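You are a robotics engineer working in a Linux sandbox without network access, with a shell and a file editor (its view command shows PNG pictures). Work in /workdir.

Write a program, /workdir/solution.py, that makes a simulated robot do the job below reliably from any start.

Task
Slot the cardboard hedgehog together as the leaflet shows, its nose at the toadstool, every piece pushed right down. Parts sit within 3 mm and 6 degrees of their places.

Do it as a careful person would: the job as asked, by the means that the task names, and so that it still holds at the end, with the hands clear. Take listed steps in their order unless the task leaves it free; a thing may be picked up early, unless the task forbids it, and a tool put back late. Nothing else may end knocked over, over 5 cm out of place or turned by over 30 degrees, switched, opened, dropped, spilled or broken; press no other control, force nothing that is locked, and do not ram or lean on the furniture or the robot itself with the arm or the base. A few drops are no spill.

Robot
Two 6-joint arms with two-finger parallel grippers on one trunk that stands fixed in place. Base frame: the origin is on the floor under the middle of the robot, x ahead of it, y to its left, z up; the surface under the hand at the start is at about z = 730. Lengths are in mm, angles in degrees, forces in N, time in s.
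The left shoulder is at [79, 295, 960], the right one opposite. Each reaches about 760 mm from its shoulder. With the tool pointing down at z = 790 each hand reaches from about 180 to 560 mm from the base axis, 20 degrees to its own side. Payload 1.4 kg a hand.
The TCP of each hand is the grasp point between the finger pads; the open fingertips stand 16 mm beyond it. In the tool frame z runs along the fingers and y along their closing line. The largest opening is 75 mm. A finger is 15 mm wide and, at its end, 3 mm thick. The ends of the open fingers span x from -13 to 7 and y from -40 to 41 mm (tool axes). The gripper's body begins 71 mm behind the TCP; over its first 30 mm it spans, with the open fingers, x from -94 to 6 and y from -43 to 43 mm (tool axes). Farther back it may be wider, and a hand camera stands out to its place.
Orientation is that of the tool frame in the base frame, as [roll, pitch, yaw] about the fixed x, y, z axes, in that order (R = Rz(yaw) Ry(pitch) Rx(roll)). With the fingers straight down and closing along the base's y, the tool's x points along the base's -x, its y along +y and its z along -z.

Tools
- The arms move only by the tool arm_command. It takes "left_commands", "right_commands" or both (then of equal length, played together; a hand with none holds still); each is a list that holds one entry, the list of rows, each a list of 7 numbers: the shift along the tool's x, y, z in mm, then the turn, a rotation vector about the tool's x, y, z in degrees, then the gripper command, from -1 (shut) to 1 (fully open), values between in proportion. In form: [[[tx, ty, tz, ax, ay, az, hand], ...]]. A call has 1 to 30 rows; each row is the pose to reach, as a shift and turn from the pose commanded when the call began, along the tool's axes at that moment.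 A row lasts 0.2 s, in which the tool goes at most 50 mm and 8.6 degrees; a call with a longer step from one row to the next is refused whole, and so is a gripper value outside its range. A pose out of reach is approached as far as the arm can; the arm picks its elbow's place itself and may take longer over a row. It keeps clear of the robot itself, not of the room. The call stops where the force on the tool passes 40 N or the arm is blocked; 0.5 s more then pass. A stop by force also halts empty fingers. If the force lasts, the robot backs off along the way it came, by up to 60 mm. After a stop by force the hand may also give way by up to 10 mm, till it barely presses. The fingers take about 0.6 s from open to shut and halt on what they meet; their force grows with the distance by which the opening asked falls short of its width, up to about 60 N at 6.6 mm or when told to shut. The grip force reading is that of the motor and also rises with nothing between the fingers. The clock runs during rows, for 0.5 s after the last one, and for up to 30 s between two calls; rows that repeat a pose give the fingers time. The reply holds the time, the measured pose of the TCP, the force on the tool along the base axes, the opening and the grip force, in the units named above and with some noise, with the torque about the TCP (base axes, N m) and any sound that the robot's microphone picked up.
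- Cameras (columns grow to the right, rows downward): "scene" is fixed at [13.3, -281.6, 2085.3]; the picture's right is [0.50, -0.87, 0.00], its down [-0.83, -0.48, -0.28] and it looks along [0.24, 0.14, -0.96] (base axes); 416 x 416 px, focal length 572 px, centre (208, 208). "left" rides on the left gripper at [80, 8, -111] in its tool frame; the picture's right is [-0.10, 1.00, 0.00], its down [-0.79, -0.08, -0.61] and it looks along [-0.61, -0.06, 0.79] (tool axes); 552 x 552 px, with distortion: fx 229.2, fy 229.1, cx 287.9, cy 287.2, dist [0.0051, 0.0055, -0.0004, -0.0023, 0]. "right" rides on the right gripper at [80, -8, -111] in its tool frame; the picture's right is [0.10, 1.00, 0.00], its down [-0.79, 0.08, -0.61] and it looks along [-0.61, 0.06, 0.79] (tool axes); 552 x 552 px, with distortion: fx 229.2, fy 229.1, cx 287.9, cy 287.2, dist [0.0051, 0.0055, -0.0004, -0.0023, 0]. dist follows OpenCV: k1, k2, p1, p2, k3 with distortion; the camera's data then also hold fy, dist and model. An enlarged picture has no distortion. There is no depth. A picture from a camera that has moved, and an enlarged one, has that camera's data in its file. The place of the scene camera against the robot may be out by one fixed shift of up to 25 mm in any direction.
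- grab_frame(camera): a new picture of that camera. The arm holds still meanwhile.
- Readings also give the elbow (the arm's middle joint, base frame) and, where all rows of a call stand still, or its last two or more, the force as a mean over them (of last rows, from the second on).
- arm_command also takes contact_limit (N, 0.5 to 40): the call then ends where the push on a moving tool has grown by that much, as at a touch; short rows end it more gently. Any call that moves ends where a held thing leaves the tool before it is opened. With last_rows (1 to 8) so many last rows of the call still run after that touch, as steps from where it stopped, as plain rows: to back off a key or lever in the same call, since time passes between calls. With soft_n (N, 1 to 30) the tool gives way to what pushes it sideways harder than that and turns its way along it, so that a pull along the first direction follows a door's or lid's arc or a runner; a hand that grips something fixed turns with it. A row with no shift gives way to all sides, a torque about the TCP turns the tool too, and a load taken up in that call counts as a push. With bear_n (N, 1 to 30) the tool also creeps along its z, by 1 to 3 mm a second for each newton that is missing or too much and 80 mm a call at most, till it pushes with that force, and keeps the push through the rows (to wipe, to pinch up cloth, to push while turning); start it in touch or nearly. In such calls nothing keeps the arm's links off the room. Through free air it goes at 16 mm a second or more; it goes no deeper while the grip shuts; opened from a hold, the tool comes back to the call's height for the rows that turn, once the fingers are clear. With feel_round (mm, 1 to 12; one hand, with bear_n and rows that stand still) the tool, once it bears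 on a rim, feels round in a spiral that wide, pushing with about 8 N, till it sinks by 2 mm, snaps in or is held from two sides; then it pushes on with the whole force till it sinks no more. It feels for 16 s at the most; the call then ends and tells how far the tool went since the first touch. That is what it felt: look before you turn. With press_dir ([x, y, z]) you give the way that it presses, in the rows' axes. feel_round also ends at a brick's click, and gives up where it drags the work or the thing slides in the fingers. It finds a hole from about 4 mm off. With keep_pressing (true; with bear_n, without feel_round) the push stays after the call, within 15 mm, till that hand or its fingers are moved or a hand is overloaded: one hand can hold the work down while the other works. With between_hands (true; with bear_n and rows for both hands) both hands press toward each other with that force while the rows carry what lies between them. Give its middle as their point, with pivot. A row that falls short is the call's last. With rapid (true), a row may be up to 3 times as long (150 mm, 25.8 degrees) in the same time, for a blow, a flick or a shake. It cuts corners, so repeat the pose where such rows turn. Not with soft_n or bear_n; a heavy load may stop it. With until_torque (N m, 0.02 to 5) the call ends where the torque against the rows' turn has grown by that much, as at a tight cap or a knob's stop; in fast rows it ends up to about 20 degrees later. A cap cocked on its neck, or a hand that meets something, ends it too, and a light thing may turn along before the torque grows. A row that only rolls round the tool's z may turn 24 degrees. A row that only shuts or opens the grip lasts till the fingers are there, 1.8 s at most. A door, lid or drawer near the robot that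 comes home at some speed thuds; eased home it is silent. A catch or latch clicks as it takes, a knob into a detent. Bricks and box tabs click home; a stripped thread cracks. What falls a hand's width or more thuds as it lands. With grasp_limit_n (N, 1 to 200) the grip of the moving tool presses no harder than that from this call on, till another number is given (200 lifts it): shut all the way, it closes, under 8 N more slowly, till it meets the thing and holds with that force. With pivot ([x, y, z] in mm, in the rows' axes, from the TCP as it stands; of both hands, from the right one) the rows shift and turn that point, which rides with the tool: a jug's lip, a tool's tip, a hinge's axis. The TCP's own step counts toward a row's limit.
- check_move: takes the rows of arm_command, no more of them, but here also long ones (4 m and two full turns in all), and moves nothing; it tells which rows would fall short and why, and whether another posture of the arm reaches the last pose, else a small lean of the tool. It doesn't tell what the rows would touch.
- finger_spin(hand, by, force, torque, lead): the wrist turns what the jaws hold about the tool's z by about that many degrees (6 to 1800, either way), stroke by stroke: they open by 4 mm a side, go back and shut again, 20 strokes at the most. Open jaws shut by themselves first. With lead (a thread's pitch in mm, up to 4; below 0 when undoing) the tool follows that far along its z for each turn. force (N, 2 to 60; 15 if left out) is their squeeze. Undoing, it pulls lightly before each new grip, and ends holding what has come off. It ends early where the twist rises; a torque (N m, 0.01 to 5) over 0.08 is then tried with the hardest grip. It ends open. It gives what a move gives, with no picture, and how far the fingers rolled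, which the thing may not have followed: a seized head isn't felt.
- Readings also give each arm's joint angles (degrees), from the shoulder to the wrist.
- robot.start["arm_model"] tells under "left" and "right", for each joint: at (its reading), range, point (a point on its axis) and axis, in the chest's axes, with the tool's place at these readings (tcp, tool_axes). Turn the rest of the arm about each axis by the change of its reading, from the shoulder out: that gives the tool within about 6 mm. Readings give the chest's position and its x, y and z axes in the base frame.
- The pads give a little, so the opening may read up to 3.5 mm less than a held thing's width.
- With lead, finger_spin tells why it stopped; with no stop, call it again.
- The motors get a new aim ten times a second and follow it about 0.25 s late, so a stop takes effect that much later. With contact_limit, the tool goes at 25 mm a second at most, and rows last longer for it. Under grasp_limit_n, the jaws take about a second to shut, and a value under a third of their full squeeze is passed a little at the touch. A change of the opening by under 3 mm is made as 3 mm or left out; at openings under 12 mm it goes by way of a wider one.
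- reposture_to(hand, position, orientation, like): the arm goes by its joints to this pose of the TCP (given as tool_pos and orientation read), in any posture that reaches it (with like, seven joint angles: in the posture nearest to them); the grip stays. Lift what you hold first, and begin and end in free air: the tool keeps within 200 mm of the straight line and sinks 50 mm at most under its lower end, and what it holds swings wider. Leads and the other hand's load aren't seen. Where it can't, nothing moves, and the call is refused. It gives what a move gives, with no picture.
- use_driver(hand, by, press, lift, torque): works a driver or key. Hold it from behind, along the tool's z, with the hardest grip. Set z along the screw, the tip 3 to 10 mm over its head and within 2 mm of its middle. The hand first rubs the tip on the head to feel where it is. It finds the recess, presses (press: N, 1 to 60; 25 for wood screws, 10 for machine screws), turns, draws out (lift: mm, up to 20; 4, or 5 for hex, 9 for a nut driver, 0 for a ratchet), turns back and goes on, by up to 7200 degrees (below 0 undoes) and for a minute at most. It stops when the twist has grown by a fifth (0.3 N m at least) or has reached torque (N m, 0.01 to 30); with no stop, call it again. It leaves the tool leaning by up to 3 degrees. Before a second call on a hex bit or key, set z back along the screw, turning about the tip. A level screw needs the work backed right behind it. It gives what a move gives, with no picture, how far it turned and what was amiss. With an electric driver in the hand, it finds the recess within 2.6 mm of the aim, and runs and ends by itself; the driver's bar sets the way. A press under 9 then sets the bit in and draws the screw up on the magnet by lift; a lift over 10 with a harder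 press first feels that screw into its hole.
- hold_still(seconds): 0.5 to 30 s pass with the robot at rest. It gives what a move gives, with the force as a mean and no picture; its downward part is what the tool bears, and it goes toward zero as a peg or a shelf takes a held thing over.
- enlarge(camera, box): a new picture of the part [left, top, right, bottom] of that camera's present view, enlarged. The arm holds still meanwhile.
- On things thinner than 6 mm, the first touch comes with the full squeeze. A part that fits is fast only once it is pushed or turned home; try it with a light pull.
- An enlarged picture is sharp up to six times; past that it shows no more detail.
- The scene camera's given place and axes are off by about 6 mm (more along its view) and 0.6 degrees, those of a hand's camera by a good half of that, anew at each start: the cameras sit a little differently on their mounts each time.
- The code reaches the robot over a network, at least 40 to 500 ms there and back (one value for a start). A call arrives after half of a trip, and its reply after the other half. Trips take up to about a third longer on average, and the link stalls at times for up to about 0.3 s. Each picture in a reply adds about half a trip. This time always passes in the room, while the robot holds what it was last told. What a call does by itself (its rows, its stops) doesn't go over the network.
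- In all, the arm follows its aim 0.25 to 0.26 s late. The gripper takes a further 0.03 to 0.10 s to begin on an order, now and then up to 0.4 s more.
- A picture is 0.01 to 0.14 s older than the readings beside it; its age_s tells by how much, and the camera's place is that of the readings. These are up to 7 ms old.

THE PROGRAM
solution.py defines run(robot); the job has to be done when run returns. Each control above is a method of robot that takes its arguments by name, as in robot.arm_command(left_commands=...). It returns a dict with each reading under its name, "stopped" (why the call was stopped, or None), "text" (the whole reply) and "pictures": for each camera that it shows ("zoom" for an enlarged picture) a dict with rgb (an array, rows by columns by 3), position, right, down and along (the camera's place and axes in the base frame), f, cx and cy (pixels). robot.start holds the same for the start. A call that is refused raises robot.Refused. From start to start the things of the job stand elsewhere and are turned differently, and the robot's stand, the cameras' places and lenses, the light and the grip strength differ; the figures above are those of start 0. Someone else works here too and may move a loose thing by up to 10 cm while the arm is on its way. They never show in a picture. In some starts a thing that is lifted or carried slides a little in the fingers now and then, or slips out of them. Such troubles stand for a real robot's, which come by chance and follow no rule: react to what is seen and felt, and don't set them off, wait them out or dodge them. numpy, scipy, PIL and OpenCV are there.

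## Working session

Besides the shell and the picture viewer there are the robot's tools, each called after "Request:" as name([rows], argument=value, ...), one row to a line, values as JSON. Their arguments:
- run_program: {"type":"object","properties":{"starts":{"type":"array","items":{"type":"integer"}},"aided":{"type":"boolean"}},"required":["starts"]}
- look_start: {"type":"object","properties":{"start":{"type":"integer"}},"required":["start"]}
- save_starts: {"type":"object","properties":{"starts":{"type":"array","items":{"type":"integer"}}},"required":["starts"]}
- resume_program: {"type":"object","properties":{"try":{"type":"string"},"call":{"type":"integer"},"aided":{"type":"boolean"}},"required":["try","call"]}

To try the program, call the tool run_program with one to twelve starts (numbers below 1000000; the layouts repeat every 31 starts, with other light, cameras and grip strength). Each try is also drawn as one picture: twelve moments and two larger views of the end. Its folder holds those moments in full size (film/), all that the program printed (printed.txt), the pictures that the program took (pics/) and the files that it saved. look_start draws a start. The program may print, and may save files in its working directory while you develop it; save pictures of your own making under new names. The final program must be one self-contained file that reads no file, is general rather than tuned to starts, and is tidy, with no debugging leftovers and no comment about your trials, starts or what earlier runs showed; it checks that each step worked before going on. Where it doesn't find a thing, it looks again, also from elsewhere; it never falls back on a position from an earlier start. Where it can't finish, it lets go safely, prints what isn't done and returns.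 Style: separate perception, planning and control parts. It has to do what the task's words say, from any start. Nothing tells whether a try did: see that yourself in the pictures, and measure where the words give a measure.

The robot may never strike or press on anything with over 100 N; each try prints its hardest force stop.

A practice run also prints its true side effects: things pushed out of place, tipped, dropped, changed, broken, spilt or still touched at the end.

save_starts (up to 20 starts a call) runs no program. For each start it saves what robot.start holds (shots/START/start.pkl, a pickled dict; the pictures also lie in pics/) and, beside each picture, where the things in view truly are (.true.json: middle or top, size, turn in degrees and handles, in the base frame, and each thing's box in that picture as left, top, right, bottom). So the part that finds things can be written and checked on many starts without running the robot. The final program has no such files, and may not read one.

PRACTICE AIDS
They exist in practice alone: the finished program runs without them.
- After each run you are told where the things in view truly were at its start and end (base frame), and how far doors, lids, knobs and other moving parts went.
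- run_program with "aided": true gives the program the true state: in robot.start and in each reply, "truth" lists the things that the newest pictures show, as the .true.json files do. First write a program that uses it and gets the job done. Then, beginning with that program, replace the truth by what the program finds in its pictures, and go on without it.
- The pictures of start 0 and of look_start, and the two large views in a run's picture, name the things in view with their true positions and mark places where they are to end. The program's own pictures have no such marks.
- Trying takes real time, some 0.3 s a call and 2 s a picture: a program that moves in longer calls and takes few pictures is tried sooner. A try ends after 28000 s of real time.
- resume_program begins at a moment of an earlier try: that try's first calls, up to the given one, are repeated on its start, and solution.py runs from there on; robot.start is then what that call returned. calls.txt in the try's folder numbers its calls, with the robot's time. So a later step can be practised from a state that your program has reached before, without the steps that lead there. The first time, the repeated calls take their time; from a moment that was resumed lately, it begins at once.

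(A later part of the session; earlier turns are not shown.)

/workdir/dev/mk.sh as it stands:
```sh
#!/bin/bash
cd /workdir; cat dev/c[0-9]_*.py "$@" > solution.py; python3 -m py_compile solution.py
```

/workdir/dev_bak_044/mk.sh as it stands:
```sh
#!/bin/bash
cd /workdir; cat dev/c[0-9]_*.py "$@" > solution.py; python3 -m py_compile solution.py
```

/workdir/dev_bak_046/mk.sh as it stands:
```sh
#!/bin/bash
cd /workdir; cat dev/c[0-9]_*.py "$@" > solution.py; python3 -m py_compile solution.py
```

```bash
cd /workdir; grep -v "^     J" runs/048_start966330/log.txt | cut -c1-200 | sed -n '20,80p'
```

```text
right look [-1.   0.9 -0.4  0.  -0.1 -0. ] doubt 5.7 1.1 207 391 1.0 0.67 [9.6 0.3 0. ]
right look [ 0.1  1.1 -0.  -0.2 -0.1 -0.1] doubt 4.6 0.7 194 362 1.0 0.65 [9.6 0.  0. ]
right look [ 0.2  0.2  0.1  0.  -0.   0.1] doubt 4.6 0.6 133 203 1.0 0.69 [ 9.6 -0.2  0. ]
strays [(0.99), (0.26), (0.27), (0.1), (0.27), (0.13), (0.3), (0.12), (0.09), (0.26)]
seek leg arch 38 0.99 [ 10.1 -68.3  20.1  89.9   0.5   0.5] [0. 0. 1.]
CK s1 call 154
===== leg arch None -inf None
handover ('right', (15.7), 35, (21.4), (10.0), (25.0), (-2.0), array([ 44.,   8., 113.,  21.,  97., -43.]), array([ 21.,  27., 101.,  16.,  31.,  13.]))
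right look [-1.8 -3.2 -1.2  0.2 -0.2 -0.1] doubt 9.9 2.8 125 336 1.0 0.77 [10.1  0.1  0. ]
measure leg arch [-0.2  0.5 -0.  -0.2 -0.   0. ] [0.98] []
right look [ 0.4 -0.2  0.1  0.1  0.1  0. ] doubt 3.8 0.1 96 227 1.0 0.84 [10.2  0.2  0. ]
right look [-0.2  0.6 -0.2 -0.   0.1  0.1] doubt 3.2 0.8 81 184 1.0 0.88 [10.2  0.3  0. ]
took [-0.8 -2.  -0.  -0.3  0.1 -0. ] 33.8 [-0.4, 0.0, -0.1]
right look [-0.7  0.3  0.  -0.1 -0.2 -0.1] doubt 10.0 0.3 131 296 1.0 0.66 [10.1  0.2  0. ]
right look [-0.   0.1  0.1 -0.   0.   0. ] doubt 3.0 0.2 131 292 1.0 0.62 [10.1  0.2  0. ]
left look [-1.9 -0.4  2.6  0.4 -0.4  0.1] doubt 9.0 1.3 195 137 1.0 0.68 [10.1  0.3 -0. ]
measure leg arch [0.2 2.3 0.  0.4 1.5 0.1] [0.74 0.61] [([1.4, -2.0, 0.9], [0.39, 0.4])]
left look [ 0.2 -0.2 -0.2  0.  -0.  -0. ] doubt 4.0 0.4 167 146 1.0 0.71 [10.   0.4 -0.1]
left look [-0.1 -0.1 -0.1  0.   0.   0.1] doubt 3.1 0.4 162 161 1.0 0.62 [10.   0.4 -0. ]
took [-1.3 -0.2  0.6  0.   0.  -0.2] 4.1 [0.5, -0.2, 1.5]
DETOUR left 21.4 [ 26. 310.   0.] [-0.64  0.   -0.77]
left look [-0.5  0.1  0.2 -0.6 -0.1 -0.2] doubt 7.1 3.0 15 152 1.0 0.81 [10.   0.4 -0.1]
  at [ 0.   2.3 30.2  0.4 -0.2 -0.5] [0.0, -0.4, 1.4]
  glided [ 0.   1.5 17. ] [ 1.2  2.2 16.5  7.9 -0.1  0. ] [-0.3, -0.9, -0.1]
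  glided [ 0.   1.5 17. ] [ 1.1  1.8 16.4  7.9 -0.   0.1] [-0.8, -0.2, -0.5]
  glided [ 0.   1.5 17. ] [ 0.1  1.4 16.3  7.8 -0.  -0.3] [-1.3, 0.4, -0.8]
left look [ 0.4 -0.4 -0.   0.2  0.1  0. ] doubt 3.5 0.5 6 152 1.0 0.79 [10.1  0.4 -0.1]
  at [ 0.   1.4 16.1  7.7 -0.1 -0.2] [-1.3, 0.4, -0.8]
  glided [ 0.   1.5 13.5] [-1.3  2.3 15.   8.3  0.1 -0.1] [0.0, -1.0, 1.2]
  steered [-0.1 -1.4 10.1  8.4 -0.1  0.2] [0.3, -2.6, 1.3]
  steered [ 2.6  0.2  0.1  0.  -0.4  0. ] [-0.7, 0.6, 5.2]
===== leg arch left 15.5 (array([-5.,  0., 41.]), array([-0.71,  0.  , -0.71]))
post right [ -66. -201.  223.] [ 0.34  0.59 -0.73] [ -3.  -0. 110.  47.  54. -58.]
right look [-0.8  1.8  1.5  0.  -0.1 -0.4] doubt 5.9 2.3 228 259 1.0 0.75 [10.1  0.1 -0. ]
left look [-0.4  0.4 -0.4 -0.2 -0.  -0.1] doubt 3.6 0.6 13 128 1.0 0.8 [10.1  0.1 -0. ]
measure leg arch [-0.6  0.9 -0.7  0.2  0.   0.3] [0.69] [([1.1, -0.7, -0.0], [0.42])]
left look [ 0.6 -0.4  0.7  0.1  0.1 -0. ] doubt 3.4 0.5 5 137 1.0 0.69 [10.1  0.1 -0.1]
left look [-0.1 -0.1  0.1  0.   0.1 -0.1] doubt 3.1 0.6 0 141 1.0 0.7 [10.1  0.1 -0.1]
took [ 0.1  0.1 -0.3  0.1  0.2 -0.3] 4.1 [0.1, -0.5, 1.0]
right look [-0.4 -0.5 -1.2  0.2 -0.1  0.1] doubt 3.0 0.7 178 274 1.0 0.78 [10.1  0.4  0. ]
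left look [ 0.5  1.9 -1.7  0.5  0.1  0.1] doubt 6.3 4.2 128 89 1.0 0.8 [10.2  0.4  0.1]
  at [-0.3 -2.5 24.5 -0.4 -0.1 -0.1] [2.6, -2.8, -0.5]
measure leg arch [ 1.2 -0.1  1.1 -0.1  0.1  0.1] [0.95 0.72] []
  glided [ 0.   1.5 15. ] [ 0.9  2.3 12.8  7.8 -0.3 -0.1] [0.7, -2.0, -0.5]
  glided [ 0.   1.5 15. ] [-0.1  1.6 13.6  7.8 -0.3 -0.1] [0.2, -2.0, 0.3]
left look [-0.2  0.6  0.1 -0.  -0.1 -0.1] doubt 3.6 0.5 116 109 1.0 0.87 [10.2  0.4  0.1]
  at [ 0.   1.2 13.9  7.9 -0.2 -0.2] [0.2, -2.0, 0.3]
  glided [ 0.   1.5 11.5] [ 1.5  0.4  9.8  8.  -0.2 -0. ] [-1.1, -0.4, 0.3]
  steered [ 1.3 -2.3  6.4  8.2 -0.2 -0.3] [1.3, -3.8, 0.9]
  steered [ 1.8 -2.3 -0.2 -0.6 -0.5 -0.1] [-2.8, 3.7, 1.8]
  steered [ 1.4 -2.7 -0.2 -0.1  0.1 -0. ] [0.6, -0.9, 2.6]
left look [-0.1 -1.3  0.2 -0.  -0.2  0.1] doubt 3.5 1.8 84 87 1.0 0.74 [ 9.3  1.8 -0.2]
  at [-0.  -0.1  0.6 -0.   0.3  0.3] [0.6, -0.9, 2.6]
  steered [-0.1  0.4  1.3  0.  -0.1  0.1] [-0.3, 0.6, -0.9]
right look [ 0.   0.2 -0.  -0.   0.   0.1] doubt 3.0 0.4 152 292 1.0 0.82 [ 9.2  2.  -0.2]
left look [-0.4  0.6  0.   0.2  0.1  0.1] doubt 3.4 1.7 106 83 0.95 0.73 [ 9.2  2.  -0.2]
measure leg arch [ 0.  -0.3 -0.1 -0.1  0.1  0.1] [0.94 0.68] []
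SITS leg arch [-0.   0.3 -0.1  0.1 -0.1  0.1] [0.94 0.68]
```

View /workdir/runs/048_start966330/film.png

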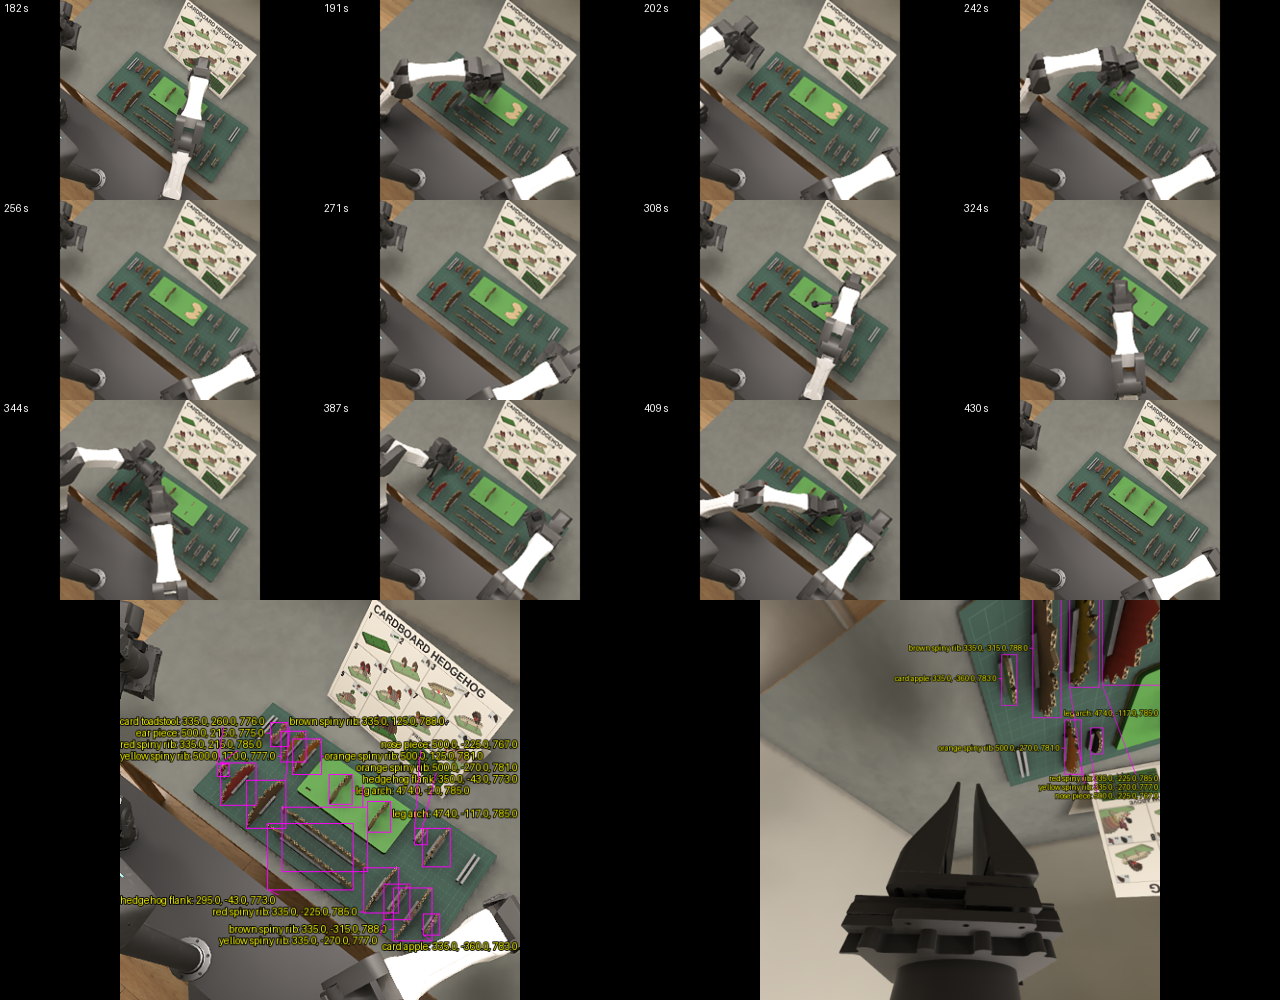

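```bash
cd /workdir; dev/mk.sh dev/h.py dev/t6.py; python3 -c "
import random
random.seed(49); print(random.sample(range(1000,1000000),8))"
```

```text
[71132, 362056, 434316, 979659, 116872, 340209, 789646, 582283]
```

Request:
run_program(starts=[71132,362056,434316,979659,116872,340209,789646,582283])

```text
start 71132: the program ran to its end; ended at 1778 s after 879 calls; force stops 0; side effects: none; picture: runs/049_start71132/film.png
truly, at the start (base frame, mm): leg arch middle [550.0, 210.0, 778.0], turned -90.0 degrees; leg arch middle [550.0, -410.0, 778.0], turned -90.0 degrees; hedgehog flank middle [400.0, -93.0, 773.0], turned -90.0 degrees; hedgehog flank middle [345.0, -93.0, 773.0], turned -90.0 degrees; yellow spiny rib middle [550.0, 120.0, 777.0], turned -90.0 degrees; orange spiny rib middle [550.0, 75.0, 781.0], turned -90.0 degrees; red spiny rib middle [385.0, 165.0, 785.0], turned -90.0 degrees; brown spiny rib middle [385.0, 75.0, 788.0], turned -90.0 degrees; brown spiny rib middle [385.0, -365.0, 788.0], turned -90.0 degrees; red spiny rib middle [385.0, -275.0, 785.0], turned -90.0 degrees; orange spiny rib middle [550.0, -320.0, 781.0], turned -90.0 degrees; yellow spiny rib middle [385.0, -320.0, 777.0], turned -90.0 degrees; ear piece middle [550.0, 165.0, 775.0], turned -90.0 degrees; nose piece middle [550.0, -275.0, 767.0], turned -90.0 degrees; card apple middle [385.0, -410.0, 783.0], turned 0.0 degrees; card toadstool middle [385.0, 210.0, 776.0], turned 0.0 degrees
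truly, at the end (base frame, mm): leg arch middle [524.0, -53.0, 785.0], turned -90.0 degrees; leg arch middle [524.0, -168.0, 785.0], turned -90.0 degrees; hedgehog flank middle [513.0, -92.0, 813.0], turned -90.0 degrees; hedgehog flank middle [535.0, -92.0, 813.0], turned -90.0 degrees; yellow spiny rib middle [550.0, 120.0, 777.0], turned -90.0 degrees; orange spiny rib middle [550.0, 75.0, 781.0], turned -90.0 degrees; red spiny rib middle [608.0, -69.0, 767.0], turned 174.0 degrees; brown spiny rib middle [524.0, -134.0, 844.0], turned -90.0 degrees; brown spiny rib middle [524.0, -110.0, 844.0], turned -90.0 degrees; red spiny rib middle [524.0, -88.0, 840.0], turned -90.0 degrees; orange spiny rib middle [550.0, -320.0, 781.0], turned -90.0 degrees; yellow spiny rib middle [385.0, -320.0, 777.0], turned -90.0 degrees; ear piece middle [550.0, 165.0, 775.0], turned -90.0 degrees; nose piece middle [550.0, -275.0, 767.0], turned -90.0 degrees; card apple middle [385.0, -410.0, 783.0], turned 0.0 degrees; card toadstool middle [385.0, 210.0, 776.0], turned 0.0 degrees
Trying again, because dropped on purpose.
recovered brown rib
Trying again, because dropped on purpose.
recovered brown rib
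Trying again, because dropped on purpose.
recovered red rib
Trying again, because no red rib stands on the mat.
Trying again, because no red rib stands on the mat.
Trying again, because no red rib stands on the mat.
Trying again, because no red rib stands on the mat.
STOP no red rib stands on the mat

start 362056: the program did not end by itself; ended at 755 s after 458 calls; force stops 0; side effects: none; picture: runs/049_start362056/film.png
truly, at the start (base frame, mm): leg arch middle [500.0, 310.0, 778.0], turned -90.0 degrees; leg arch middle [500.0, -310.0, 778.0], turned -90.0 degrees; hedgehog flank middle [350.0, 7.0, 773.0], turned -90.0 degrees; hedgehog flank middle [295.0, 7.0, 773.0], turned -90.0 degrees; yellow spiny rib middle [500.0, 220.0, 777.0], turned -90.0 degrees; orange spiny rib middle [500.0, 175.0, 781.0], turned -90.0 degrees; red spiny rib middle [335.0, 265.0, 785.0], turned -90.0 degrees; brown spiny rib middle [335.0, 175.0, 788.0], turned -90.0 degrees; brown spiny rib middle [335.0, -265.0, 788.0], turned -90.0 degrees; red spiny rib middle [335.0, -175.0, 785.0], turned -90.0 degrees; orange spiny rib middle [500.0, -220.0, 781.0], turned -90.0 degrees; yellow spiny rib middle [335.0, -220.0, 777.0], turned -90.0 degrees; ear piece middle [500.0, 265.0, 775.0], turned -90.0 degrees; nose piece middle [500.0, -175.0, 767.0], turned -90.0 degrees; card apple middle [335.0, -310.0, 783.0], turned 0.0 degrees; card toadstool middle [335.0, 310.0, 776.0], turned 0.0 degrees
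truly, at the end (base frame, mm): leg arch middle [475.0, 46.0, 785.0], turned -90.0 degrees; leg arch middle [475.0, -69.0, 785.0], turned -90.0 degrees; hedgehog flank middle [485.0, 7.0, 813.0], turned -90.0 degrees; hedgehog flank middle [463.0, 7.0, 813.0], turned -90.0 degrees; yellow spiny rib middle [500.0, 220.0, 777.0], turned -90.0 degrees; orange spiny rib middle [500.0, 175.0, 781.0], turned -90.0 degrees; red spiny rib middle [474.0, 26.0, 854.0], turned -91.0 degrees; brown spiny rib middle [474.0, -11.0, 844.0], turned -90.0 degrees; brown spiny rib middle [474.0, -35.0, 844.0], turned -90.0 degrees; red spiny rib middle [335.0, -175.0, 785.0], turned -90.0 degrees; orange spiny rib middle [500.0, -220.0, 781.0], turned -90.0 degrees; yellow spiny rib middle [335.0, -220.0, 777.0], turned -90.0 degrees; ear piece middle [500.0, 265.0, 775.0], turned -90.0 degrees; nose piece middle [500.0, -175.0, 767.0], turned -90.0 degrees; card apple middle [335.0, -310.0, 783.0], turned 0.0 degrees; card toadstool middle [335.0, 310.0, 776.0], turned 0.0 degrees
Trying again, because dropped on purpose.
recovered brown rib
Trying again, because dropped on purpose.

start 434316: the program did not end by itself; ended at 941 s after 545 calls; force stops 0; side effects: none; picture: runs/049_start434316/film.png
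truly, at the start (base frame, mm): leg arch middle [450.0, 260.0, 778.0], turned -90.0 degrees; leg arch middle [450.0, -360.0, 778.0], turned -90.0 degrees; hedgehog flank middle [300.0, -43.0, 773.0], turned -90.0 degrees; hedgehog flank middle [245.0, -43.0, 773.0], turned -90.0 degrees; yellow spiny rib middle [450.0, 170.0, 777.0], turned -90.0 degrees; orange spiny rib middle [450.0, 125.0, 781.0], turned -90.0 degrees; red spiny rib middle [285.0, 215.0, 785.0], turned -90.0 degrees; brown spiny rib middle [285.0, 125.0, 788.0], turned -90.0 degrees; brown spiny rib middle [285.0, -315.0, 788.0], turned -90.0 degrees; red spiny rib middle [285.0, -225.0, 785.0], turned -90.0 degrees; orange spiny rib middle [450.0, -270.0, 781.0], turned -90.0 degrees; yellow spiny rib middle [285.0, -270.0, 777.0], turned -90.0 degrees; ear piece middle [450.0, 215.0, 775.0], turned -90.0 degrees; nose piece middle [450.0, -225.0, 767.0], turned -90.0 degrees; card apple middle [285.0, -360.0, 783.0], turned 0.0 degrees; card toadstool middle [285.0, 260.0, 776.0], turned 0.0 degrees
truly, at the end (base frame, mm): leg arch middle [425.0, -4.0, 785.0], turned -90.0 degrees; leg arch middle [425.0, -119.0, 785.0], turned -90.0 degrees; hedgehog flank middle [414.0, -43.0, 813.0], turned -90.0 degrees; hedgehog flank middle [436.0, -43.0, 813.0], turned -89.0 degrees; yellow spiny rib middle [450.0, 170.0, 777.0], turned -90.0 degrees; orange spiny rib middle [543.0, 9.0, 767.0], turned -89.0 degrees; red spiny rib middle [425.0, -38.0, 840.0], turned -90.0 degrees; brown spiny rib middle [425.0, -62.0, 844.0], turned -89.0 degrees; brown spiny rib middle [425.0, -85.0, 844.0], turned -89.0 degrees; red spiny rib middle [426.0, -107.0, 840.0], turned -90.0 degrees; orange spiny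 rib middle [450.0, -270.0, 781.0], turned -90.0 degrees; yellow spiny rib middle [285.0, -270.0, 777.0], turned -90.0 degrees; ear piece middle [450.0, 215.0, 775.0], turned -90.0 degrees; nose piece middle [450.0, -225.0, 767.0], turned -90.0 degrees; card apple middle [285.0, -360.0, 783.0], turned 0.0 degrees; card toadstool middle [285.0, 260.0, 776.0], turned 0.0 degrees
Trying again, because dropped on purpose.
recovered red rib
Trying again, because dropped on purpose.

start 979659: the program ran to its end; ended at 1583 s after 952 calls; force stops 0; side effects: none; picture: runs/049_start979659/film.png
truly, at the start (base frame, mm): leg arch middle [450.0, 260.0, 778.0], turned -90.0 degrees; leg arch middle [450.0, -360.0, 778.0], turned -90.0 degrees; hedgehog flank middle [300.0, -43.0, 773.0], turned -90.0 degrees; hedgehog flank middle [245.0, -43.0, 773.0], turned -90.0 degrees; yellow spiny rib middle [450.0, 170.0, 777.0], turned -90.0 degrees; orange spiny rib middle [450.0, 125.0, 781.0], turned -90.0 degrees; red spiny rib middle [285.0, 215.0, 785.0], turned -90.0 degrees; brown spiny rib middle [285.0, 125.0, 788.0], turned -90.0 degrees; brown spiny rib middle [285.0, -315.0, 788.0], turned -90.0 degrees; red spiny rib middle [285.0, -225.0, 785.0], turned -90.0 degrees; orange spiny rib middle [450.0, -270.0, 781.0], turned -90.0 degrees; yellow spiny rib middle [285.0, -270.0, 777.0], turned -90.0 degrees; ear piece middle [450.0, 215.0, 775.0], turned -90.0 degrees; nose piece middle [450.0, -225.0, 767.0], turned -90.0 degrees; card apple middle [285.0, -360.0, 783.0], turned 0.0 degrees; card toadstool middle [285.0, 260.0, 776.0], turned 0.0 degrees
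truly, at the end (base frame, mm): leg arch middle [425.0, -4.0, 785.0], turned -90.0 degrees; leg arch middle [425.0, -119.0, 785.0], turned -90.0 degrees; hedgehog flank middle [414.0, -43.0, 813.0], turned -90.0 degrees; hedgehog flank middle [436.0, -43.0, 813.0], turned -90.0 degrees; yellow spiny rib middle [429.0, 31.0, 848.0], turned -90.0 degrees; orange spiny rib middle [424.0, -15.0, 836.0], turned -90.0 degrees; red spiny rib middle [424.0, -38.0, 840.0], turned -90.0 degrees; brown spiny rib middle [425.0, -84.0, 844.0], turned -89.0 degrees; brown spiny rib middle [425.0, -62.0, 844.0], turned -90.0 degrees; red spiny rib middle [425.0, -107.0, 840.0], turned -90.0 degrees; orange spiny rib middle [425.0, -130.0, 836.0], turned -90.0 degrees; yellow spiny rib middle [425.0, 8.0, 832.0], turned -89.0 degrees; ear piece middle [450.0, 215.0, 775.0], turned -90.0 degrees; nose piece middle [450.0, -225.0, 767.0], turned -90.0 degrees; card apple middle [285.0, -360.0, 783.0], turned 0.0 degrees; card toadstool middle [285.0, 260.0, 776.0], turned 0.0 degrees
Trying again, because dropped on purpose.
recovered orange rib
Trying again, because dropped on purpose.
recovered yellow rib
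Trying again, because no yellow rib stands on the mat.
Trying again, because no yellow rib stands on the mat.
Trying again, because no yellow rib stands on the mat.
Trying again, because no yellow rib stands on the mat.
STOP no yellow rib stands on the mat

start 116872: the program ran to its end; ended at 576 s after 327 calls; force stops 0; side effects: none; picture: runs/049_start116872/film.png
truly, at the start (base frame, mm): leg arch middle [550.0, 210.0, 778.0], turned -90.0 degrees; leg arch middle [550.0, -410.0, 778.0], turned -90.0 degrees; hedgehog flank middle [400.0, -93.0, 773.0], turned -90.0 degrees; hedgehog flank middle [345.0, -93.0, 773.0], turned -90.0 degrees; yellow spiny rib middle [550.0, 120.0, 777.0], turned -90.0 degrees; orange spiny rib middle [550.0, 75.0, 781.0], turned -90.0 degrees; red spiny rib middle [385.0, 165.0, 785.0], turned -90.0 degrees; brown spiny rib middle [385.0, 75.0, 788.0], turned -90.0 degrees; brown spiny rib middle [385.0, -365.0, 788.0], turned -90.0 degrees; red spiny rib middle [385.0, -275.0, 785.0], turned -90.0 degrees; orange spiny rib middle [550.0, -320.0, 781.0], turned -90.0 degrees; yellow spiny rib middle [385.0, -320.0, 777.0], turned -90.0 degrees; ear piece middle [550.0, 165.0, 775.0], turned -90.0 degrees; nose piece middle [550.0, -275.0, 767.0], turned -90.0 degrees; card apple middle [385.0, -410.0, 783.0], turned 0.0 degrees; card toadstool middle [385.0, 210.0, 776.0], turned 0.0 degrees
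truly, at the end (base frame, mm): leg arch middle [524.0, -54.0, 785.0], turned -90.0 degrees; leg arch middle [524.0, -169.0, 785.0], turned -90.0 degrees; hedgehog flank middle [513.0, -93.0, 813.0], turned -90.0 degrees; hedgehog flank middle [535.0, -93.0, 813.0], turned -90.0 degrees; yellow spiny rib middle [550.0, 120.0, 777.0], turned -90.0 degrees; orange spiny rib middle [550.0, 75.0, 781.0], turned -90.0 degrees; red spiny rib middle [409.0, 105.0, 761.0], turned -90.0 degrees; brown spiny rib middle [524.0, -112.0, 844.0], turned -90.0 degrees; brown spiny rib middle [524.0, -135.0, 844.0], turned -90.0 degrees; red spiny rib middle [385.0, -275.0, 785.0], turned -90.0 degrees; orange spiny rib middle [550.0, -320.0, 781.0], turned -90.0 degrees; yellow spiny rib middle [385.0, -320.0, 777.0], turned -90.0 degrees; ear piece middle [550.0, 165.0, 775.0], turned -90.0 degrees; nose piece middle [550.0, -275.0, 767.0], turned -90.0 degrees; card apple middle [385.0, -410.0, 783.0], turned 0.0 degrees; card toadstool middle [385.0, 210.0, 776.0], turned 0.0 degrees
Trying again, because dropped on purpose.
Trying again, because the fingers missed the red rib.
STOP the left arm was held up (it lags behind its aim)

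start 340209: the program ran to its end; ended at 2996 s after 1536 calls; force stops 0; side effects: none; picture: runs/049_start340209/film.png
truly, at the start (base frame, mm): leg arch middle [450.0, 210.0, 778.0], turned -90.0 degrees; leg arch middle [450.0, -410.0, 778.0], turned -90.0 degrees; hedgehog flank middle [300.0, -93.0, 773.0], turned -90.0 degrees; hedgehog flank middle [245.0, -93.0, 773.0], turned -90.0 degrees; yellow spiny rib middle [450.0, 120.0, 777.0], turned -90.0 degrees; orange spiny rib middle [450.0, 75.0, 781.0], turned -90.0 degrees; red spiny rib middle [285.0, 165.0, 785.0], turned -90.0 degrees; brown spiny rib middle [285.0, 75.0, 788.0], turned -90.0 degrees; brown spiny rib middle [285.0, -365.0, 788.0], turned -90.0 degrees; red spiny rib middle [285.0, -275.0, 785.0], turned -90.0 degrees; orange spiny rib middle [450.0, -320.0, 781.0], turned -90.0 degrees; yellow spiny rib middle [285.0, -320.0, 777.0], turned -90.0 degrees; ear piece middle [450.0, 165.0, 775.0], turned -90.0 degrees; nose piece middle [450.0, -275.0, 767.0], turned -90.0 degrees; card apple middle [285.0, -410.0, 783.0], turned 0.0 degrees; card toadstool middle [285.0, 210.0, 776.0], turned 0.0 degrees
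truly, at the end (base frame, mm): leg arch middle [425.0, -53.0, 785.0], turned -90.0 degrees; leg arch middle [425.0, -168.0, 785.0], turned -90.0 degrees; hedgehog flank middle [414.0, -92.0, 813.0], turned -90.0 degrees; hedgehog flank middle [436.0, -92.0, 813.0], turned -90.0 degrees; yellow spiny rib middle [541.0, -42.0, 776.0], turned 90.0 degrees; orange spiny rib middle [425.0, -65.0, 836.0], turned -90.0 degrees; red spiny rib middle [425.0, -156.0, 840.0], turned -90.0 degrees; brown spiny rib middle [425.0, -111.0, 844.0], turned -90.0 degrees; brown spiny rib middle [425.0, -133.0, 844.0], turned -90.0 degrees; red spiny rib middle [425.0, -88.0, 840.0], turned -90.0 degrees; orange spiny rib middle [425.0, -179.0, 836.0], turned 90.0 degrees; yellow spiny rib middle [425.0, -41.0, 832.0], turned -90.0 degrees; ear piece middle [450.0, 165.0, 775.0], turned -90.0 degrees; nose piece middle [451.0, -275.0, 767.0], turned -91.0 degrees; card apple middle [285.0, -410.0, 783.0], turned 0.0 degrees; card toadstool middle [285.0, 210.0, 776.0], turned 0.0 degrees
Trying again, because dropped on purpose.
recovered orange rib
Trying again, because dropped on purpose.
recovered orange rib
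Trying again, because dropped on purpose.
Trying again, because the yellow rib won't go in.
Trying again, because the yellow rib won't go in.
Trying again, because the yellow rib won't go in.
recovered yellow rib
Trying again, because no yellow rib stands on the mat.
Trying again, because no yellow rib stands on the mat.
Trying again, because no yellow rib stands on the mat.
Trying again, because no yellow rib stands on the mat.
STOP no yellow rib stands on the mat

start 789646: the program ran to its end; ended at 2466 s after 1165 calls; force stops 0; side effects: none; picture: runs/049_start789646/film.png
truly, at the start (base frame, mm): leg arch middle [550.0, 210.0, 778.0], turned -90.0 degrees; leg arch middle [550.0, -410.0, 778.0], turned -90.0 degrees; hedgehog flank middle [400.0, -93.0, 773.0], turned -90.0 degrees; hedgehog flank middle [345.0, -93.0, 773.0], turned -90.0 degrees; yellow spiny rib middle [550.0, 120.0, 777.0], turned -90.0 degrees; orange spiny rib middle [550.0, 75.0, 781.0], turned -90.0 degrees; red spiny rib middle [385.0, 165.0, 785.0], turned -90.0 degrees; brown spiny rib middle [385.0, 75.0, 788.0], turned -90.0 degrees; brown spiny rib middle [385.0, -365.0, 788.0], turned -90.0 degrees; red spiny rib middle [385.0, -275.0, 785.0], turned -90.0 degrees; orange spiny rib middle [550.0, -320.0, 781.0], turned -90.0 degrees; yellow spiny rib middle [385.0, -320.0, 777.0], turned -90.0 degrees; ear piece middle [550.0, 165.0, 775.0], turned -90.0 degrees; nose piece middle [550.0, -275.0, 767.0], turned -90.0 degrees; card apple middle [385.0, -410.0, 783.0], turned 0.0 degrees; card toadstool middle [385.0, 210.0, 776.0], turned 0.0 degrees
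truly, at the end (base frame, mm): leg arch middle [525.0, -53.0, 785.0], turned -90.0 degrees; leg arch middle [525.0, -168.0, 785.0], turned -90.0 degrees; hedgehog flank middle [536.0, -92.0, 813.0], turned -90.0 degrees; hedgehog flank middle [514.0, -92.0, 813.0], turned -90.0 degrees; yellow spiny rib middle [524.0, -42.0, 832.0], turned -89.0 degrees; orange spiny rib middle [524.0, -65.0, 836.0], turned -90.0 degrees; red spiny rib middle [525.0, -157.0, 840.0], turned -90.0 degrees; brown spiny rib middle [524.0, -111.0, 844.0], turned -90.0 degrees; brown spiny rib middle [525.0, -134.0, 844.0], turned -90.0 degrees; red spiny rib middle [524.0, -88.0, 840.0], turned -90.0 degrees; orange spiny rib middle [525.0, -180.0, 836.0], turned -90.0 degrees; yellow spiny rib middle [526.0, -203.0, 832.0], turned -90.0 degrees; ear piece middle [550.0, 165.0, 775.0], turned -90.0 degrees; nose piece middle [677.0, -32.0, 747.0], turned -83.0 degrees; card apple middle [385.0, -410.0, 783.0], turned 0.0 degrees; card toadstool middle [385.0, 210.0, 776.0], turned 0.0 degrees
Trying again, because dropped on purpose.
recovered yellow rib
Trying again, because dropped on purpose.
Trying again, because the fingers missed the nose.
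Trying again, because the fingers missed the nose.
Trying again, because the fingers missed the nose.
STOP the fingers missed the nose

start 582283: the program ran to its end; ended at 2524 s after 1463 calls; force stops 0; side effects: none; picture: runs/049_start582283/film.png
truly, at the start (base frame, mm): leg arch middle [500.0, 310.0, 778.0], turned -90.0 degrees; leg arch middle [500.0, -310.0, 778.0], turned -90.0 degrees; hedgehog flank middle [350.0, 7.0, 773.0], turned -90.0 degrees; hedgehog flank middle [295.0, 7.0, 773.0], turned -90.0 degrees; yellow spiny rib middle [500.0, 220.0, 777.0], turned -90.0 degrees; orange spiny rib middle [500.0, 175.0, 781.0], turned -90.0 degrees; red spiny rib middle [335.0, 265.0, 785.0], turned -90.0 degrees; brown spiny rib middle [335.0, 175.0, 788.0], turned -90.0 degrees; brown spiny rib middle [335.0, -265.0, 788.0], turned -90.0 degrees; red spiny rib middle [335.0, -175.0, 785.0], turned -90.0 degrees; orange spiny rib middle [500.0, -220.0, 781.0], turned -90.0 degrees; yellow spiny rib middle [335.0, -220.0, 777.0], turned -90.0 degrees; ear piece middle [500.0, 265.0, 775.0], turned -90.0 degrees; nose piece middle [500.0, -175.0, 767.0], turned -90.0 degrees; card apple middle [335.0, -310.0, 783.0], turned 0.0 degrees; card toadstool middle [335.0, 310.0, 776.0], turned 0.0 degrees
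truly, at the end (base frame, mm): leg arch middle [475.0, 53.0, 785.0], turned -90.0 degrees; leg arch middle [457.0, -91.0, 770.0], turned -65.0 degrees; hedgehog flank middle [395.0, -61.0, 791.0], turned -50.0 degrees; hedgehog flank middle [427.0, -35.0, 774.0], turned -50.0 degrees; yellow spiny rib middle [475.0, 65.0, 795.0], turned -90.0 degrees; orange spiny rib middle [371.0, -43.0, 818.0], turned -52.0 degrees; red spiny rib middle [384.0, -63.0, 819.0], turned -50.0 degrees; brown spiny rib middle [397.0, -81.0, 823.0], turned -50.0 degrees; brown spiny rib middle [412.0, -99.0, 824.0], turned -50.0 degrees; red spiny rib middle [426.0, -116.0, 824.0], turned 134.0 degrees; orange spiny rib middle [446.0, -131.0, 819.0], turned -50.0 degrees; yellow spiny rib middle [500.0, -162.0, 773.0], turned -77.0 degrees; ear piece middle [500.0, 265.0, 775.0], turned -90.0 degrees; nose piece middle [506.0, -176.0, 768.0], turned -90.0 degrees; card apple middle [335.0, -310.0, 783.0], turned 0.0 degrees; card toadstool middle [335.0, 310.0, 776.0], turned 0.0 degrees
Trying again, because dropped on purpose.
Trying again, because the fingers missed the red rib.
recovered red rib
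Trying again, because dropped on purpose.
recovered orange rib
Trying again, because dropped on purpose.
recovered orange rib
Trying again, because dropped on purpose.
Trying again, because the yellow rib isn't seen where it was.
Trying again, because the yellow rib isn't seen where it was.
Trying again, because no yellow rib stands on the mat.
STOP no yellow rib stands on the mat
```

```bash
cd /workdir; for d in runs/049_*; do echo "## $d"; grep -E "^(DROP|seek|strays|=====|handover|MISHAP|RECOVERED|DETOUR|STOPPED|survey|took)" $d/log.txt | sed -n '/^DROP/,$p' | sed -e 's/array//g' -e 's/  */ /g' | grep -v "^strays" | cut -c1-110 | awk '/^survey/{c++; if(c>1) next} {print}' | head -48; done > /tmp/o.txt; wc /tmp/o.txt; sed -n '1,150p' /tmp/o.txt; tail -3 runs/049_start362056/printed.txt; dmesg 2>/dev/null | tail -3
```

```text
  234  2533 12867 /tmp/o.txt
## runs/049_start116872
DROP at row 5 of 18 [-119. 225. 138.]
MISHAP dropped on purpose
seek red rib 13 0.58 [-106.5 240.5 0.3 -4.8 0.1 -0.2] [ 0. 1. -0.08]
seek red rib 27 0.58 [-106.6 240.5 0.2 -4.9 0.1 -0.2] [ 0. 1. -0.09]
===== red rib left 16.3 (([-28., 0., 35.]), ([ 0.77, 0. , -0.64]))
MISHAP the fingers missed the red rib
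STOPPED None [ 2.8 -8.6 15. -8.4 0.7 1.3]
## runs/049_start340209
DROP at row 5 of 12 [ 19. 118. 154.]
MISHAP dropped on purpose
seek orange rib 19 0.34 [ 33.4 143.9 0.8 1.1 -8.8 179. ] [-0.01 -1. -0.1 ]
seek orange rib 38 0.87 [ 34.4 143.2 -0.3 -0.1 0.1 -0.4] [ 0.01 1. -0. ]
===== orange rib right 8.9 (([ 7., 0., 40.]), ([ 0.34, 0. , -0.94]))
DETOUR left 21.3 [ 26. 310. 0.] [ 0.26 0. -0.97]
took [-0.3 0.3 -1.3 -0. -0.1 -0.3] 4.3 [0.9, -0.6, 1.4]
===== orange rib left 20.5 (([-1., 0., 44.]), ([ 0.64, 0. , -0.77]))
took [-0.1 0.4 -0.9 -0.2 -0. -0. ] 4.3 [-1.3, -0.4, 0.1]
RECOVERED orange rib
===== orange rib right 22.4 (([-1., 0., 40.]), ([-0.17, 0. , -0.98]))
took [ 0.7 0.3 -0.7 0.1 -0.1 0.4] 4.3 [0.9, -0.6, 0.0]
DROP at row 9 of 12 [ 9. -85. 159.]
STOPPED stopped in row 21 (right hand): the held thing left the tool; the commanded pose is now the measured o
MISHAP dropped on purpose
seek orange rib 19 0.91 [ 10.4 -240.1 16.5 -87.9 20.7 -20.6] [-0. 0.01 -1. ]
seek orange rib 37 0.9 [ 10.4 -240.2 16.6 -88.1 20.8 -20.5] [-0. 0. -1.]
===== orange rib None -inf None
handover ('right', (17.8), 26, (22.6), (15.0), (25.0), (24.0), ([ 10., 12., 123., 2., 58., 56.]), ([34., 35., 
took [ 0.5 -0.2 -0.2 -0.3 0.1 -0.1] 24.7 [0.4, 0.7, 0.7]
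took [-0.1 0.6 -0.4 -0.1 0. -0. ] 4.3 [-0.9, -0.1, -0.7]
DETOUR left 22.6 [-139. 265. 0.] [ 0.17 -0. -0.98]
===== orange rib right 3.0 (([-5., 0., 38.]), ([ 0.09, -0. , -1. ]))
took [-0.4 0.1 -2. -0.1 0.2 -0.1] 4.6 [0.3, 1.9, 0.4]
RECOVERED orange rib
===== yellow rib left 21.1 (([ 6., 0., 33.]), ([ 0.57, 0. , -0.82]))
took [-0.2 -0.1 -0.1 0. -0. -0.4] 4.3 [-1.8, 0.7, -0.1]
DROP at row 9 of 13 [ 11. 71. 152.]
MISHAP dropped on purpose
seek yellow rib 19 0.23 [ 1.3 -43.4 74.8 -55.3 -98.4 78.5] [ 0.11 0.15 -0.98]
seek yellow rib 38 0.19 [ 0.2 -41.6 60. -44.4 -87. 86.5] [-0.13 0.09 -0.99]
seek yellow rib 58 0.17 [ -0.4 -41.2 52.2 -36.9 -81.2 91.7] [-0.27 0.04 -0.96]
seek yellow rib 78 0.21 [-26.7 -68.2 75.6 -57.2 38.7 27.5] [-0.65 0.47 -0.6 ]
survey 10 5 [('apple', [-140, -311, 180]), ('yellow rib', [-140, -221, -180]), ('nose', [26, -175, -179]), ('e
===== yellow rib right 12.9 (([-6., 0., 33.]), ([-0.17, 0. , -0.98]))
took [ 0.1 0.2 -1.1 -0.3 -0. -0.5] 4.3 [-0.1, 0.0, 0.6]
MISHAP the yellow rib won't go in
seek yellow rib 16 0.8 [-131.1 -219.8 -0.1 -0.1 -0.2 -179.7] [ 0.01 -1. 0. ]
===== yellow rib right 12.7 (([-6., 0., 33.]), ([-0.17, 0. , -0.98]))
took [ 2. 0.2 -0.7 0.1 -0.2 -0. ] 4.3 [0.7, 0.3, 0.1]
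MISHAP the yellow rib won't go in
seek yellow rib 16 0.8 [-134.7 -219.9 -0. -0.1 -0.2 -179.5] [ 0.01 -1. 0. ]
===== yellow rib right 12.9 (([-6., 0., 33.]), ([-0.17, 0. , -0.98]))
took [ 1.6 -0.2 -0.6 0.1 -0.3 0.1] 4.3 [-1.0, -0.1, -0.1]
MISHAP the yellow rib won't go in
seek yellow rib 16 0.78 [-136.2 -219.8 -0. 0.1 0.2 180. ] [-0. -1. 0.]
===== yellow rib right 12.8 (([-6., 0., 33.]), ([-0.17, 0. , -0.98]))
took [ 1.3 0.5 -1.3 -0.2 -0.3 -0.1] 4.3 [0.9, 0.7, 0.3]
## runs/049_start362056
DROP at row 7 of 16 [ -49. -160. 165.]
MISHAP dropped on purpose
seek brown rib 14 0.75 [ -46.9 -187.1 -0.1 0.1 0. 179.7] [-0.01 -1. 0. ]
seek brown rib 31 0.76 [ -46.9 -187.1 -0.1 0. 0.1 179.7] [-0.01 -1. 0. ]
===== brown rib right 20.8 (([ 8., -0., 58.]), ([-0.42, 0. , -0.91]))
took [-0.7 -0.3 0.8 -0.1 0.1 0.2] 4.4 [0.5, 0.7, 1.2]
RECOVERED brown rib
===== red rib left 17.3 (([-11., 0., 45.]), ([ 0.34, 0. , -0.94]))
took [ 0.1 0.3 -0.5 -0.1 -0. -0.1] 4.4 [0.7, 0.7, 2.2]
DROP at row 15 of 18 [ -6. 18. 162.]
MISHAP dropped on purpose
seek red rib 14 0.27 [ 39.4 -17.3 75.6 -147.1 -10.3 2.9] [ 0.12 -0.83 -0.54]
seek red rib 34 0.21 [ 40.8 -18.8 76. -140.5 -8.2 4.3] [ 0.08 -0.77 -0.63]
seek red rib 54 0.21 [ 40.8 -19.2 74.9 -137.4 -7.4 5. ] [ 0.07 -0.73 -0.68]
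## runs/049_start434316
DROP at row 6 of 13 [ -73. -118. 170.]
MISHAP dropped on purpose
seek red rib 16 0.84 [ -87.7 -130.8 13.7 -22.4 0.2 178.3] [-0.01 -1. 0. ]
seek red rib 33 0.8 [ -87.7 -130.8 13.8 -22.6 0.1 178.3] [-0. -1. 0.]
===== red rib right 22.1 (([-1., 0., 47.]), ([-0.17, 0. , -0.98]))
took [-0.6 -0.1 1. 0.1 0.2 0.2] 4.6 [0.7, 0.5, 0.8]
RECOVERED red rib
===== orange rib left 21.2 (([-0., 0., 39.]), ([-0.5 , 0. , -0.87]))
took [ 0.1 -0.2 -1.2 -0.2 -0.2 0.1] 4.6 [0.6, 0.6, 1.2]
DROP at row 9 of 12 [-15. 39. 154.]
MISHAP dropped on purpose
seek orange rib 19 0.24 [ 66.7 56.4 51.8 160. 11.4 -81.1] [ 0.11 -0.99 -0.05]
seek orange rib 39 0.19 [ 65. 57.4 49.4 -157.8 -11.2 84. ] [ 0.1 -0.99 -0.07]
seek orange rib 59 0.16 [ 84.7 59.8 -7.7 -6. -2.8 179.1] [-0.01 -1. -0.03]
## runs/049_start582283
DROP at row 3 of 13 [-134. -172. 152.]
MISHAP dropped on purpose
seek red rib 17 0.85 [-131. -172.9 12.7 0.2 -71.3 165.1] [-0. -0.69 -0.73]
===== red rib None -inf None
handover ('right', (18.8), 28, (22.5), (15.0), (25.0), (27.0), ([ 62., 16., 135., -7., 128., -95.]), ([ 36., 3
MISHAP the fingers missed the red rib
seek red rib 17 0.94 [-161.2 -146.2 16.5 -9.8 122.7 -122.6] [-0. 0. -1.]
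seek red rib 32 0.94 [-161.2 -146.2 16.5 -9.9 122.7 -122.7] [-0. -0. -1.]
===== red rib None -inf None
handover ('right', (18.0), 30, (22.5), (11.1), (24.5), (12.0), ([ 54., 16., 142., -45., 119., -98.]), ([ 25., 
took [ 1.6 1.7 0.5 0.1 0. -0.2] 29.9 [0.2, 0.3, 0.2]
took [-1.4 -0.5 -1.7 0.2 -0. 0.2] 4.3 [0.0, 0.5, -1.3]
DETOUR left 22.5 [-140. 255. 0.] [ 0.17 0. -0.98]
===== red rib left 9.8 (([ 3., 0., 46.]), ([ 0.5 , 0. , -0.87]))
took [-0.5 -0.5 -1.1 0. -0.1 -0.3] 4.3 [0.6, -0.1, 0.5]
RECOVERED red rib
===== orange rib left 21.2 (([-0., 0., 39.]), ([-0.5 , 0. , -0.87]))
took [ 0.4 -0.5 -0.6 -0.2 -0.3 -0.1] 4.6 [0.0, 0.0, 1.0]
DROP at row 4 of 12 [ 26. 155. 150.]
MISHAP dropped on purpose
seek orange rib 19 0.9 [ 36.3 173.1 12.7 -0.3 -73.1 -164.2] [ 0. -0.67 0.74]
===== orange rib None -inf None
handover ('right', (11.4), 57, (21.6), (11.5), (25.0), (9.0), ([ 68., 28., 130., -37., 133., -97.]), ([ 25., 2
took [ 0.8 0.3 1.3 -0.1 0.1 0.2] 56.8 [-1.5, -2.1, 0.9]
took [ 2.6 -0.4 -1.7 0.1 -0.1 0.5] 4.3 [-1.2, 1.0, 0.1]
DETOUR left 21.6 [-140. 255. 0.] [ 0.18 0. -0.98]
===== orange rib left 20.4 (([ 7., -0., 39.]), ([-0.42, 0. , -0.91]))
took [ 0.4 0.2 -0.7 -0.4 -0.1 0.4] 4.3 [0.6, 0.3, -0.3]
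RECOVERED orange rib
===== orange rib right 21.7 (([-3., 0., 39.]), ([-0.34, 0. , -0.94]))
took [ 0.2 0.6 -0.5 -0.1 -0.1 0.2] 4.3 [0.7, 1.0, 0.9]
DROP at row 7 of 12 [ 18. -104. 154.]
MISHAP dropped on purpose
seek orange rib 19 0.81 [ 23. -119.4 17.4 0.2 -0.1 179.9] [-0. -1. -0.]
seek orange rib 38 0.81 [ 22.8 -119.3 17.6 0. 0.1 -0.1] [0. 1. 0.]
===== orange rib right -7.3 (([12., 0., 34.]), ([ 0., 0., -1.]))
DETOUR right 8.9 [ 27. -320. 0.] [ 0.09 0. -1. ]
took [-0.1 3.5 -0.5 0.3 -0.2 0. ] 4.6 [-0.4, -0.5, 0.1]
===== orange rib right 21.5 (([-1., 0., 38.]), ([ 0.34, 0. , -0.94]))
took [ 0.2 0.2 -0.3 -0. -0.2 -0. ] 4.6 [1.4, 0.5, 0.0]
RECOVERED orange rib
===== yellow rib left 21.2 (([-6., 0., 33.]), ([-0.57, 0. , -0.82]))
took [ 1.4 0. 0.2 -0.2 -0.1 -0.2] 4.6 [-0.4, 0.0, 1.2]
DROP at row 6 of 13 [ 25. 146. 149.]
MISHAP dropped on purpose
seek yellow rib 19 0.84 [ 34.1 164.3 1.8 0.2 -68.4 166.4] [-0. -0.71 -0.7 ]
seek yellow rib 38 0.84 [ 34.2 164.4 1.4 44.6 0.3 -0.2] [0. 0.71 0.7 ]
===== yellow rib None -inf None
## runs/049_start71132
DROP at row 6 of 18 [-108. 154. 181.]
MISHAP dropped on purpose
seek brown rib 16 0.98 [-130.9 174.1 18.1 101.8 0.4 0.2] [ 0. -0.2 0.98]
===== brown rib None -inf None
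handover ('left', (18.4), 34, (21.4), (14.7), (25.0), (19.0), ([ 36., 45., 109., -52., 40., 62.]), ([ 15., 6.,
took [-1.5 -1. 0.3 -0.2 0.1 -0.2] 34.0 [1.7, -0.3, 1.1]
took [ 1.3 0.3 -0.3 -0.2 -0. -0. ] 4.4 [0.0, 0.5, -0.5]
DETOUR right 21.4 [ 26. -310. -0.] [ 0.5 -0. -0.87]
===== brown rib right 21.3 (([-6., 0., 44.]), ([-0.5 , 0. , -0.87]))
took [ 0.7 0.3 -2.1 -0. -0.3 -0.3] 4.4 [1.6, -0.3, -0.3]
RECOVERED brown rib
===== brown rib right 20.7 (([-7., 0., 59.]), ([ 0.5 , 0. , -0.87]))
took [ 0.8 -0.1 0.2 0.1 -0. -0.1] 4.4 [0.3, 0.2, 1.4]
Trying again, because dropped on purpose.
recovered brown rib
Trying again, because dropped on purpose.
```

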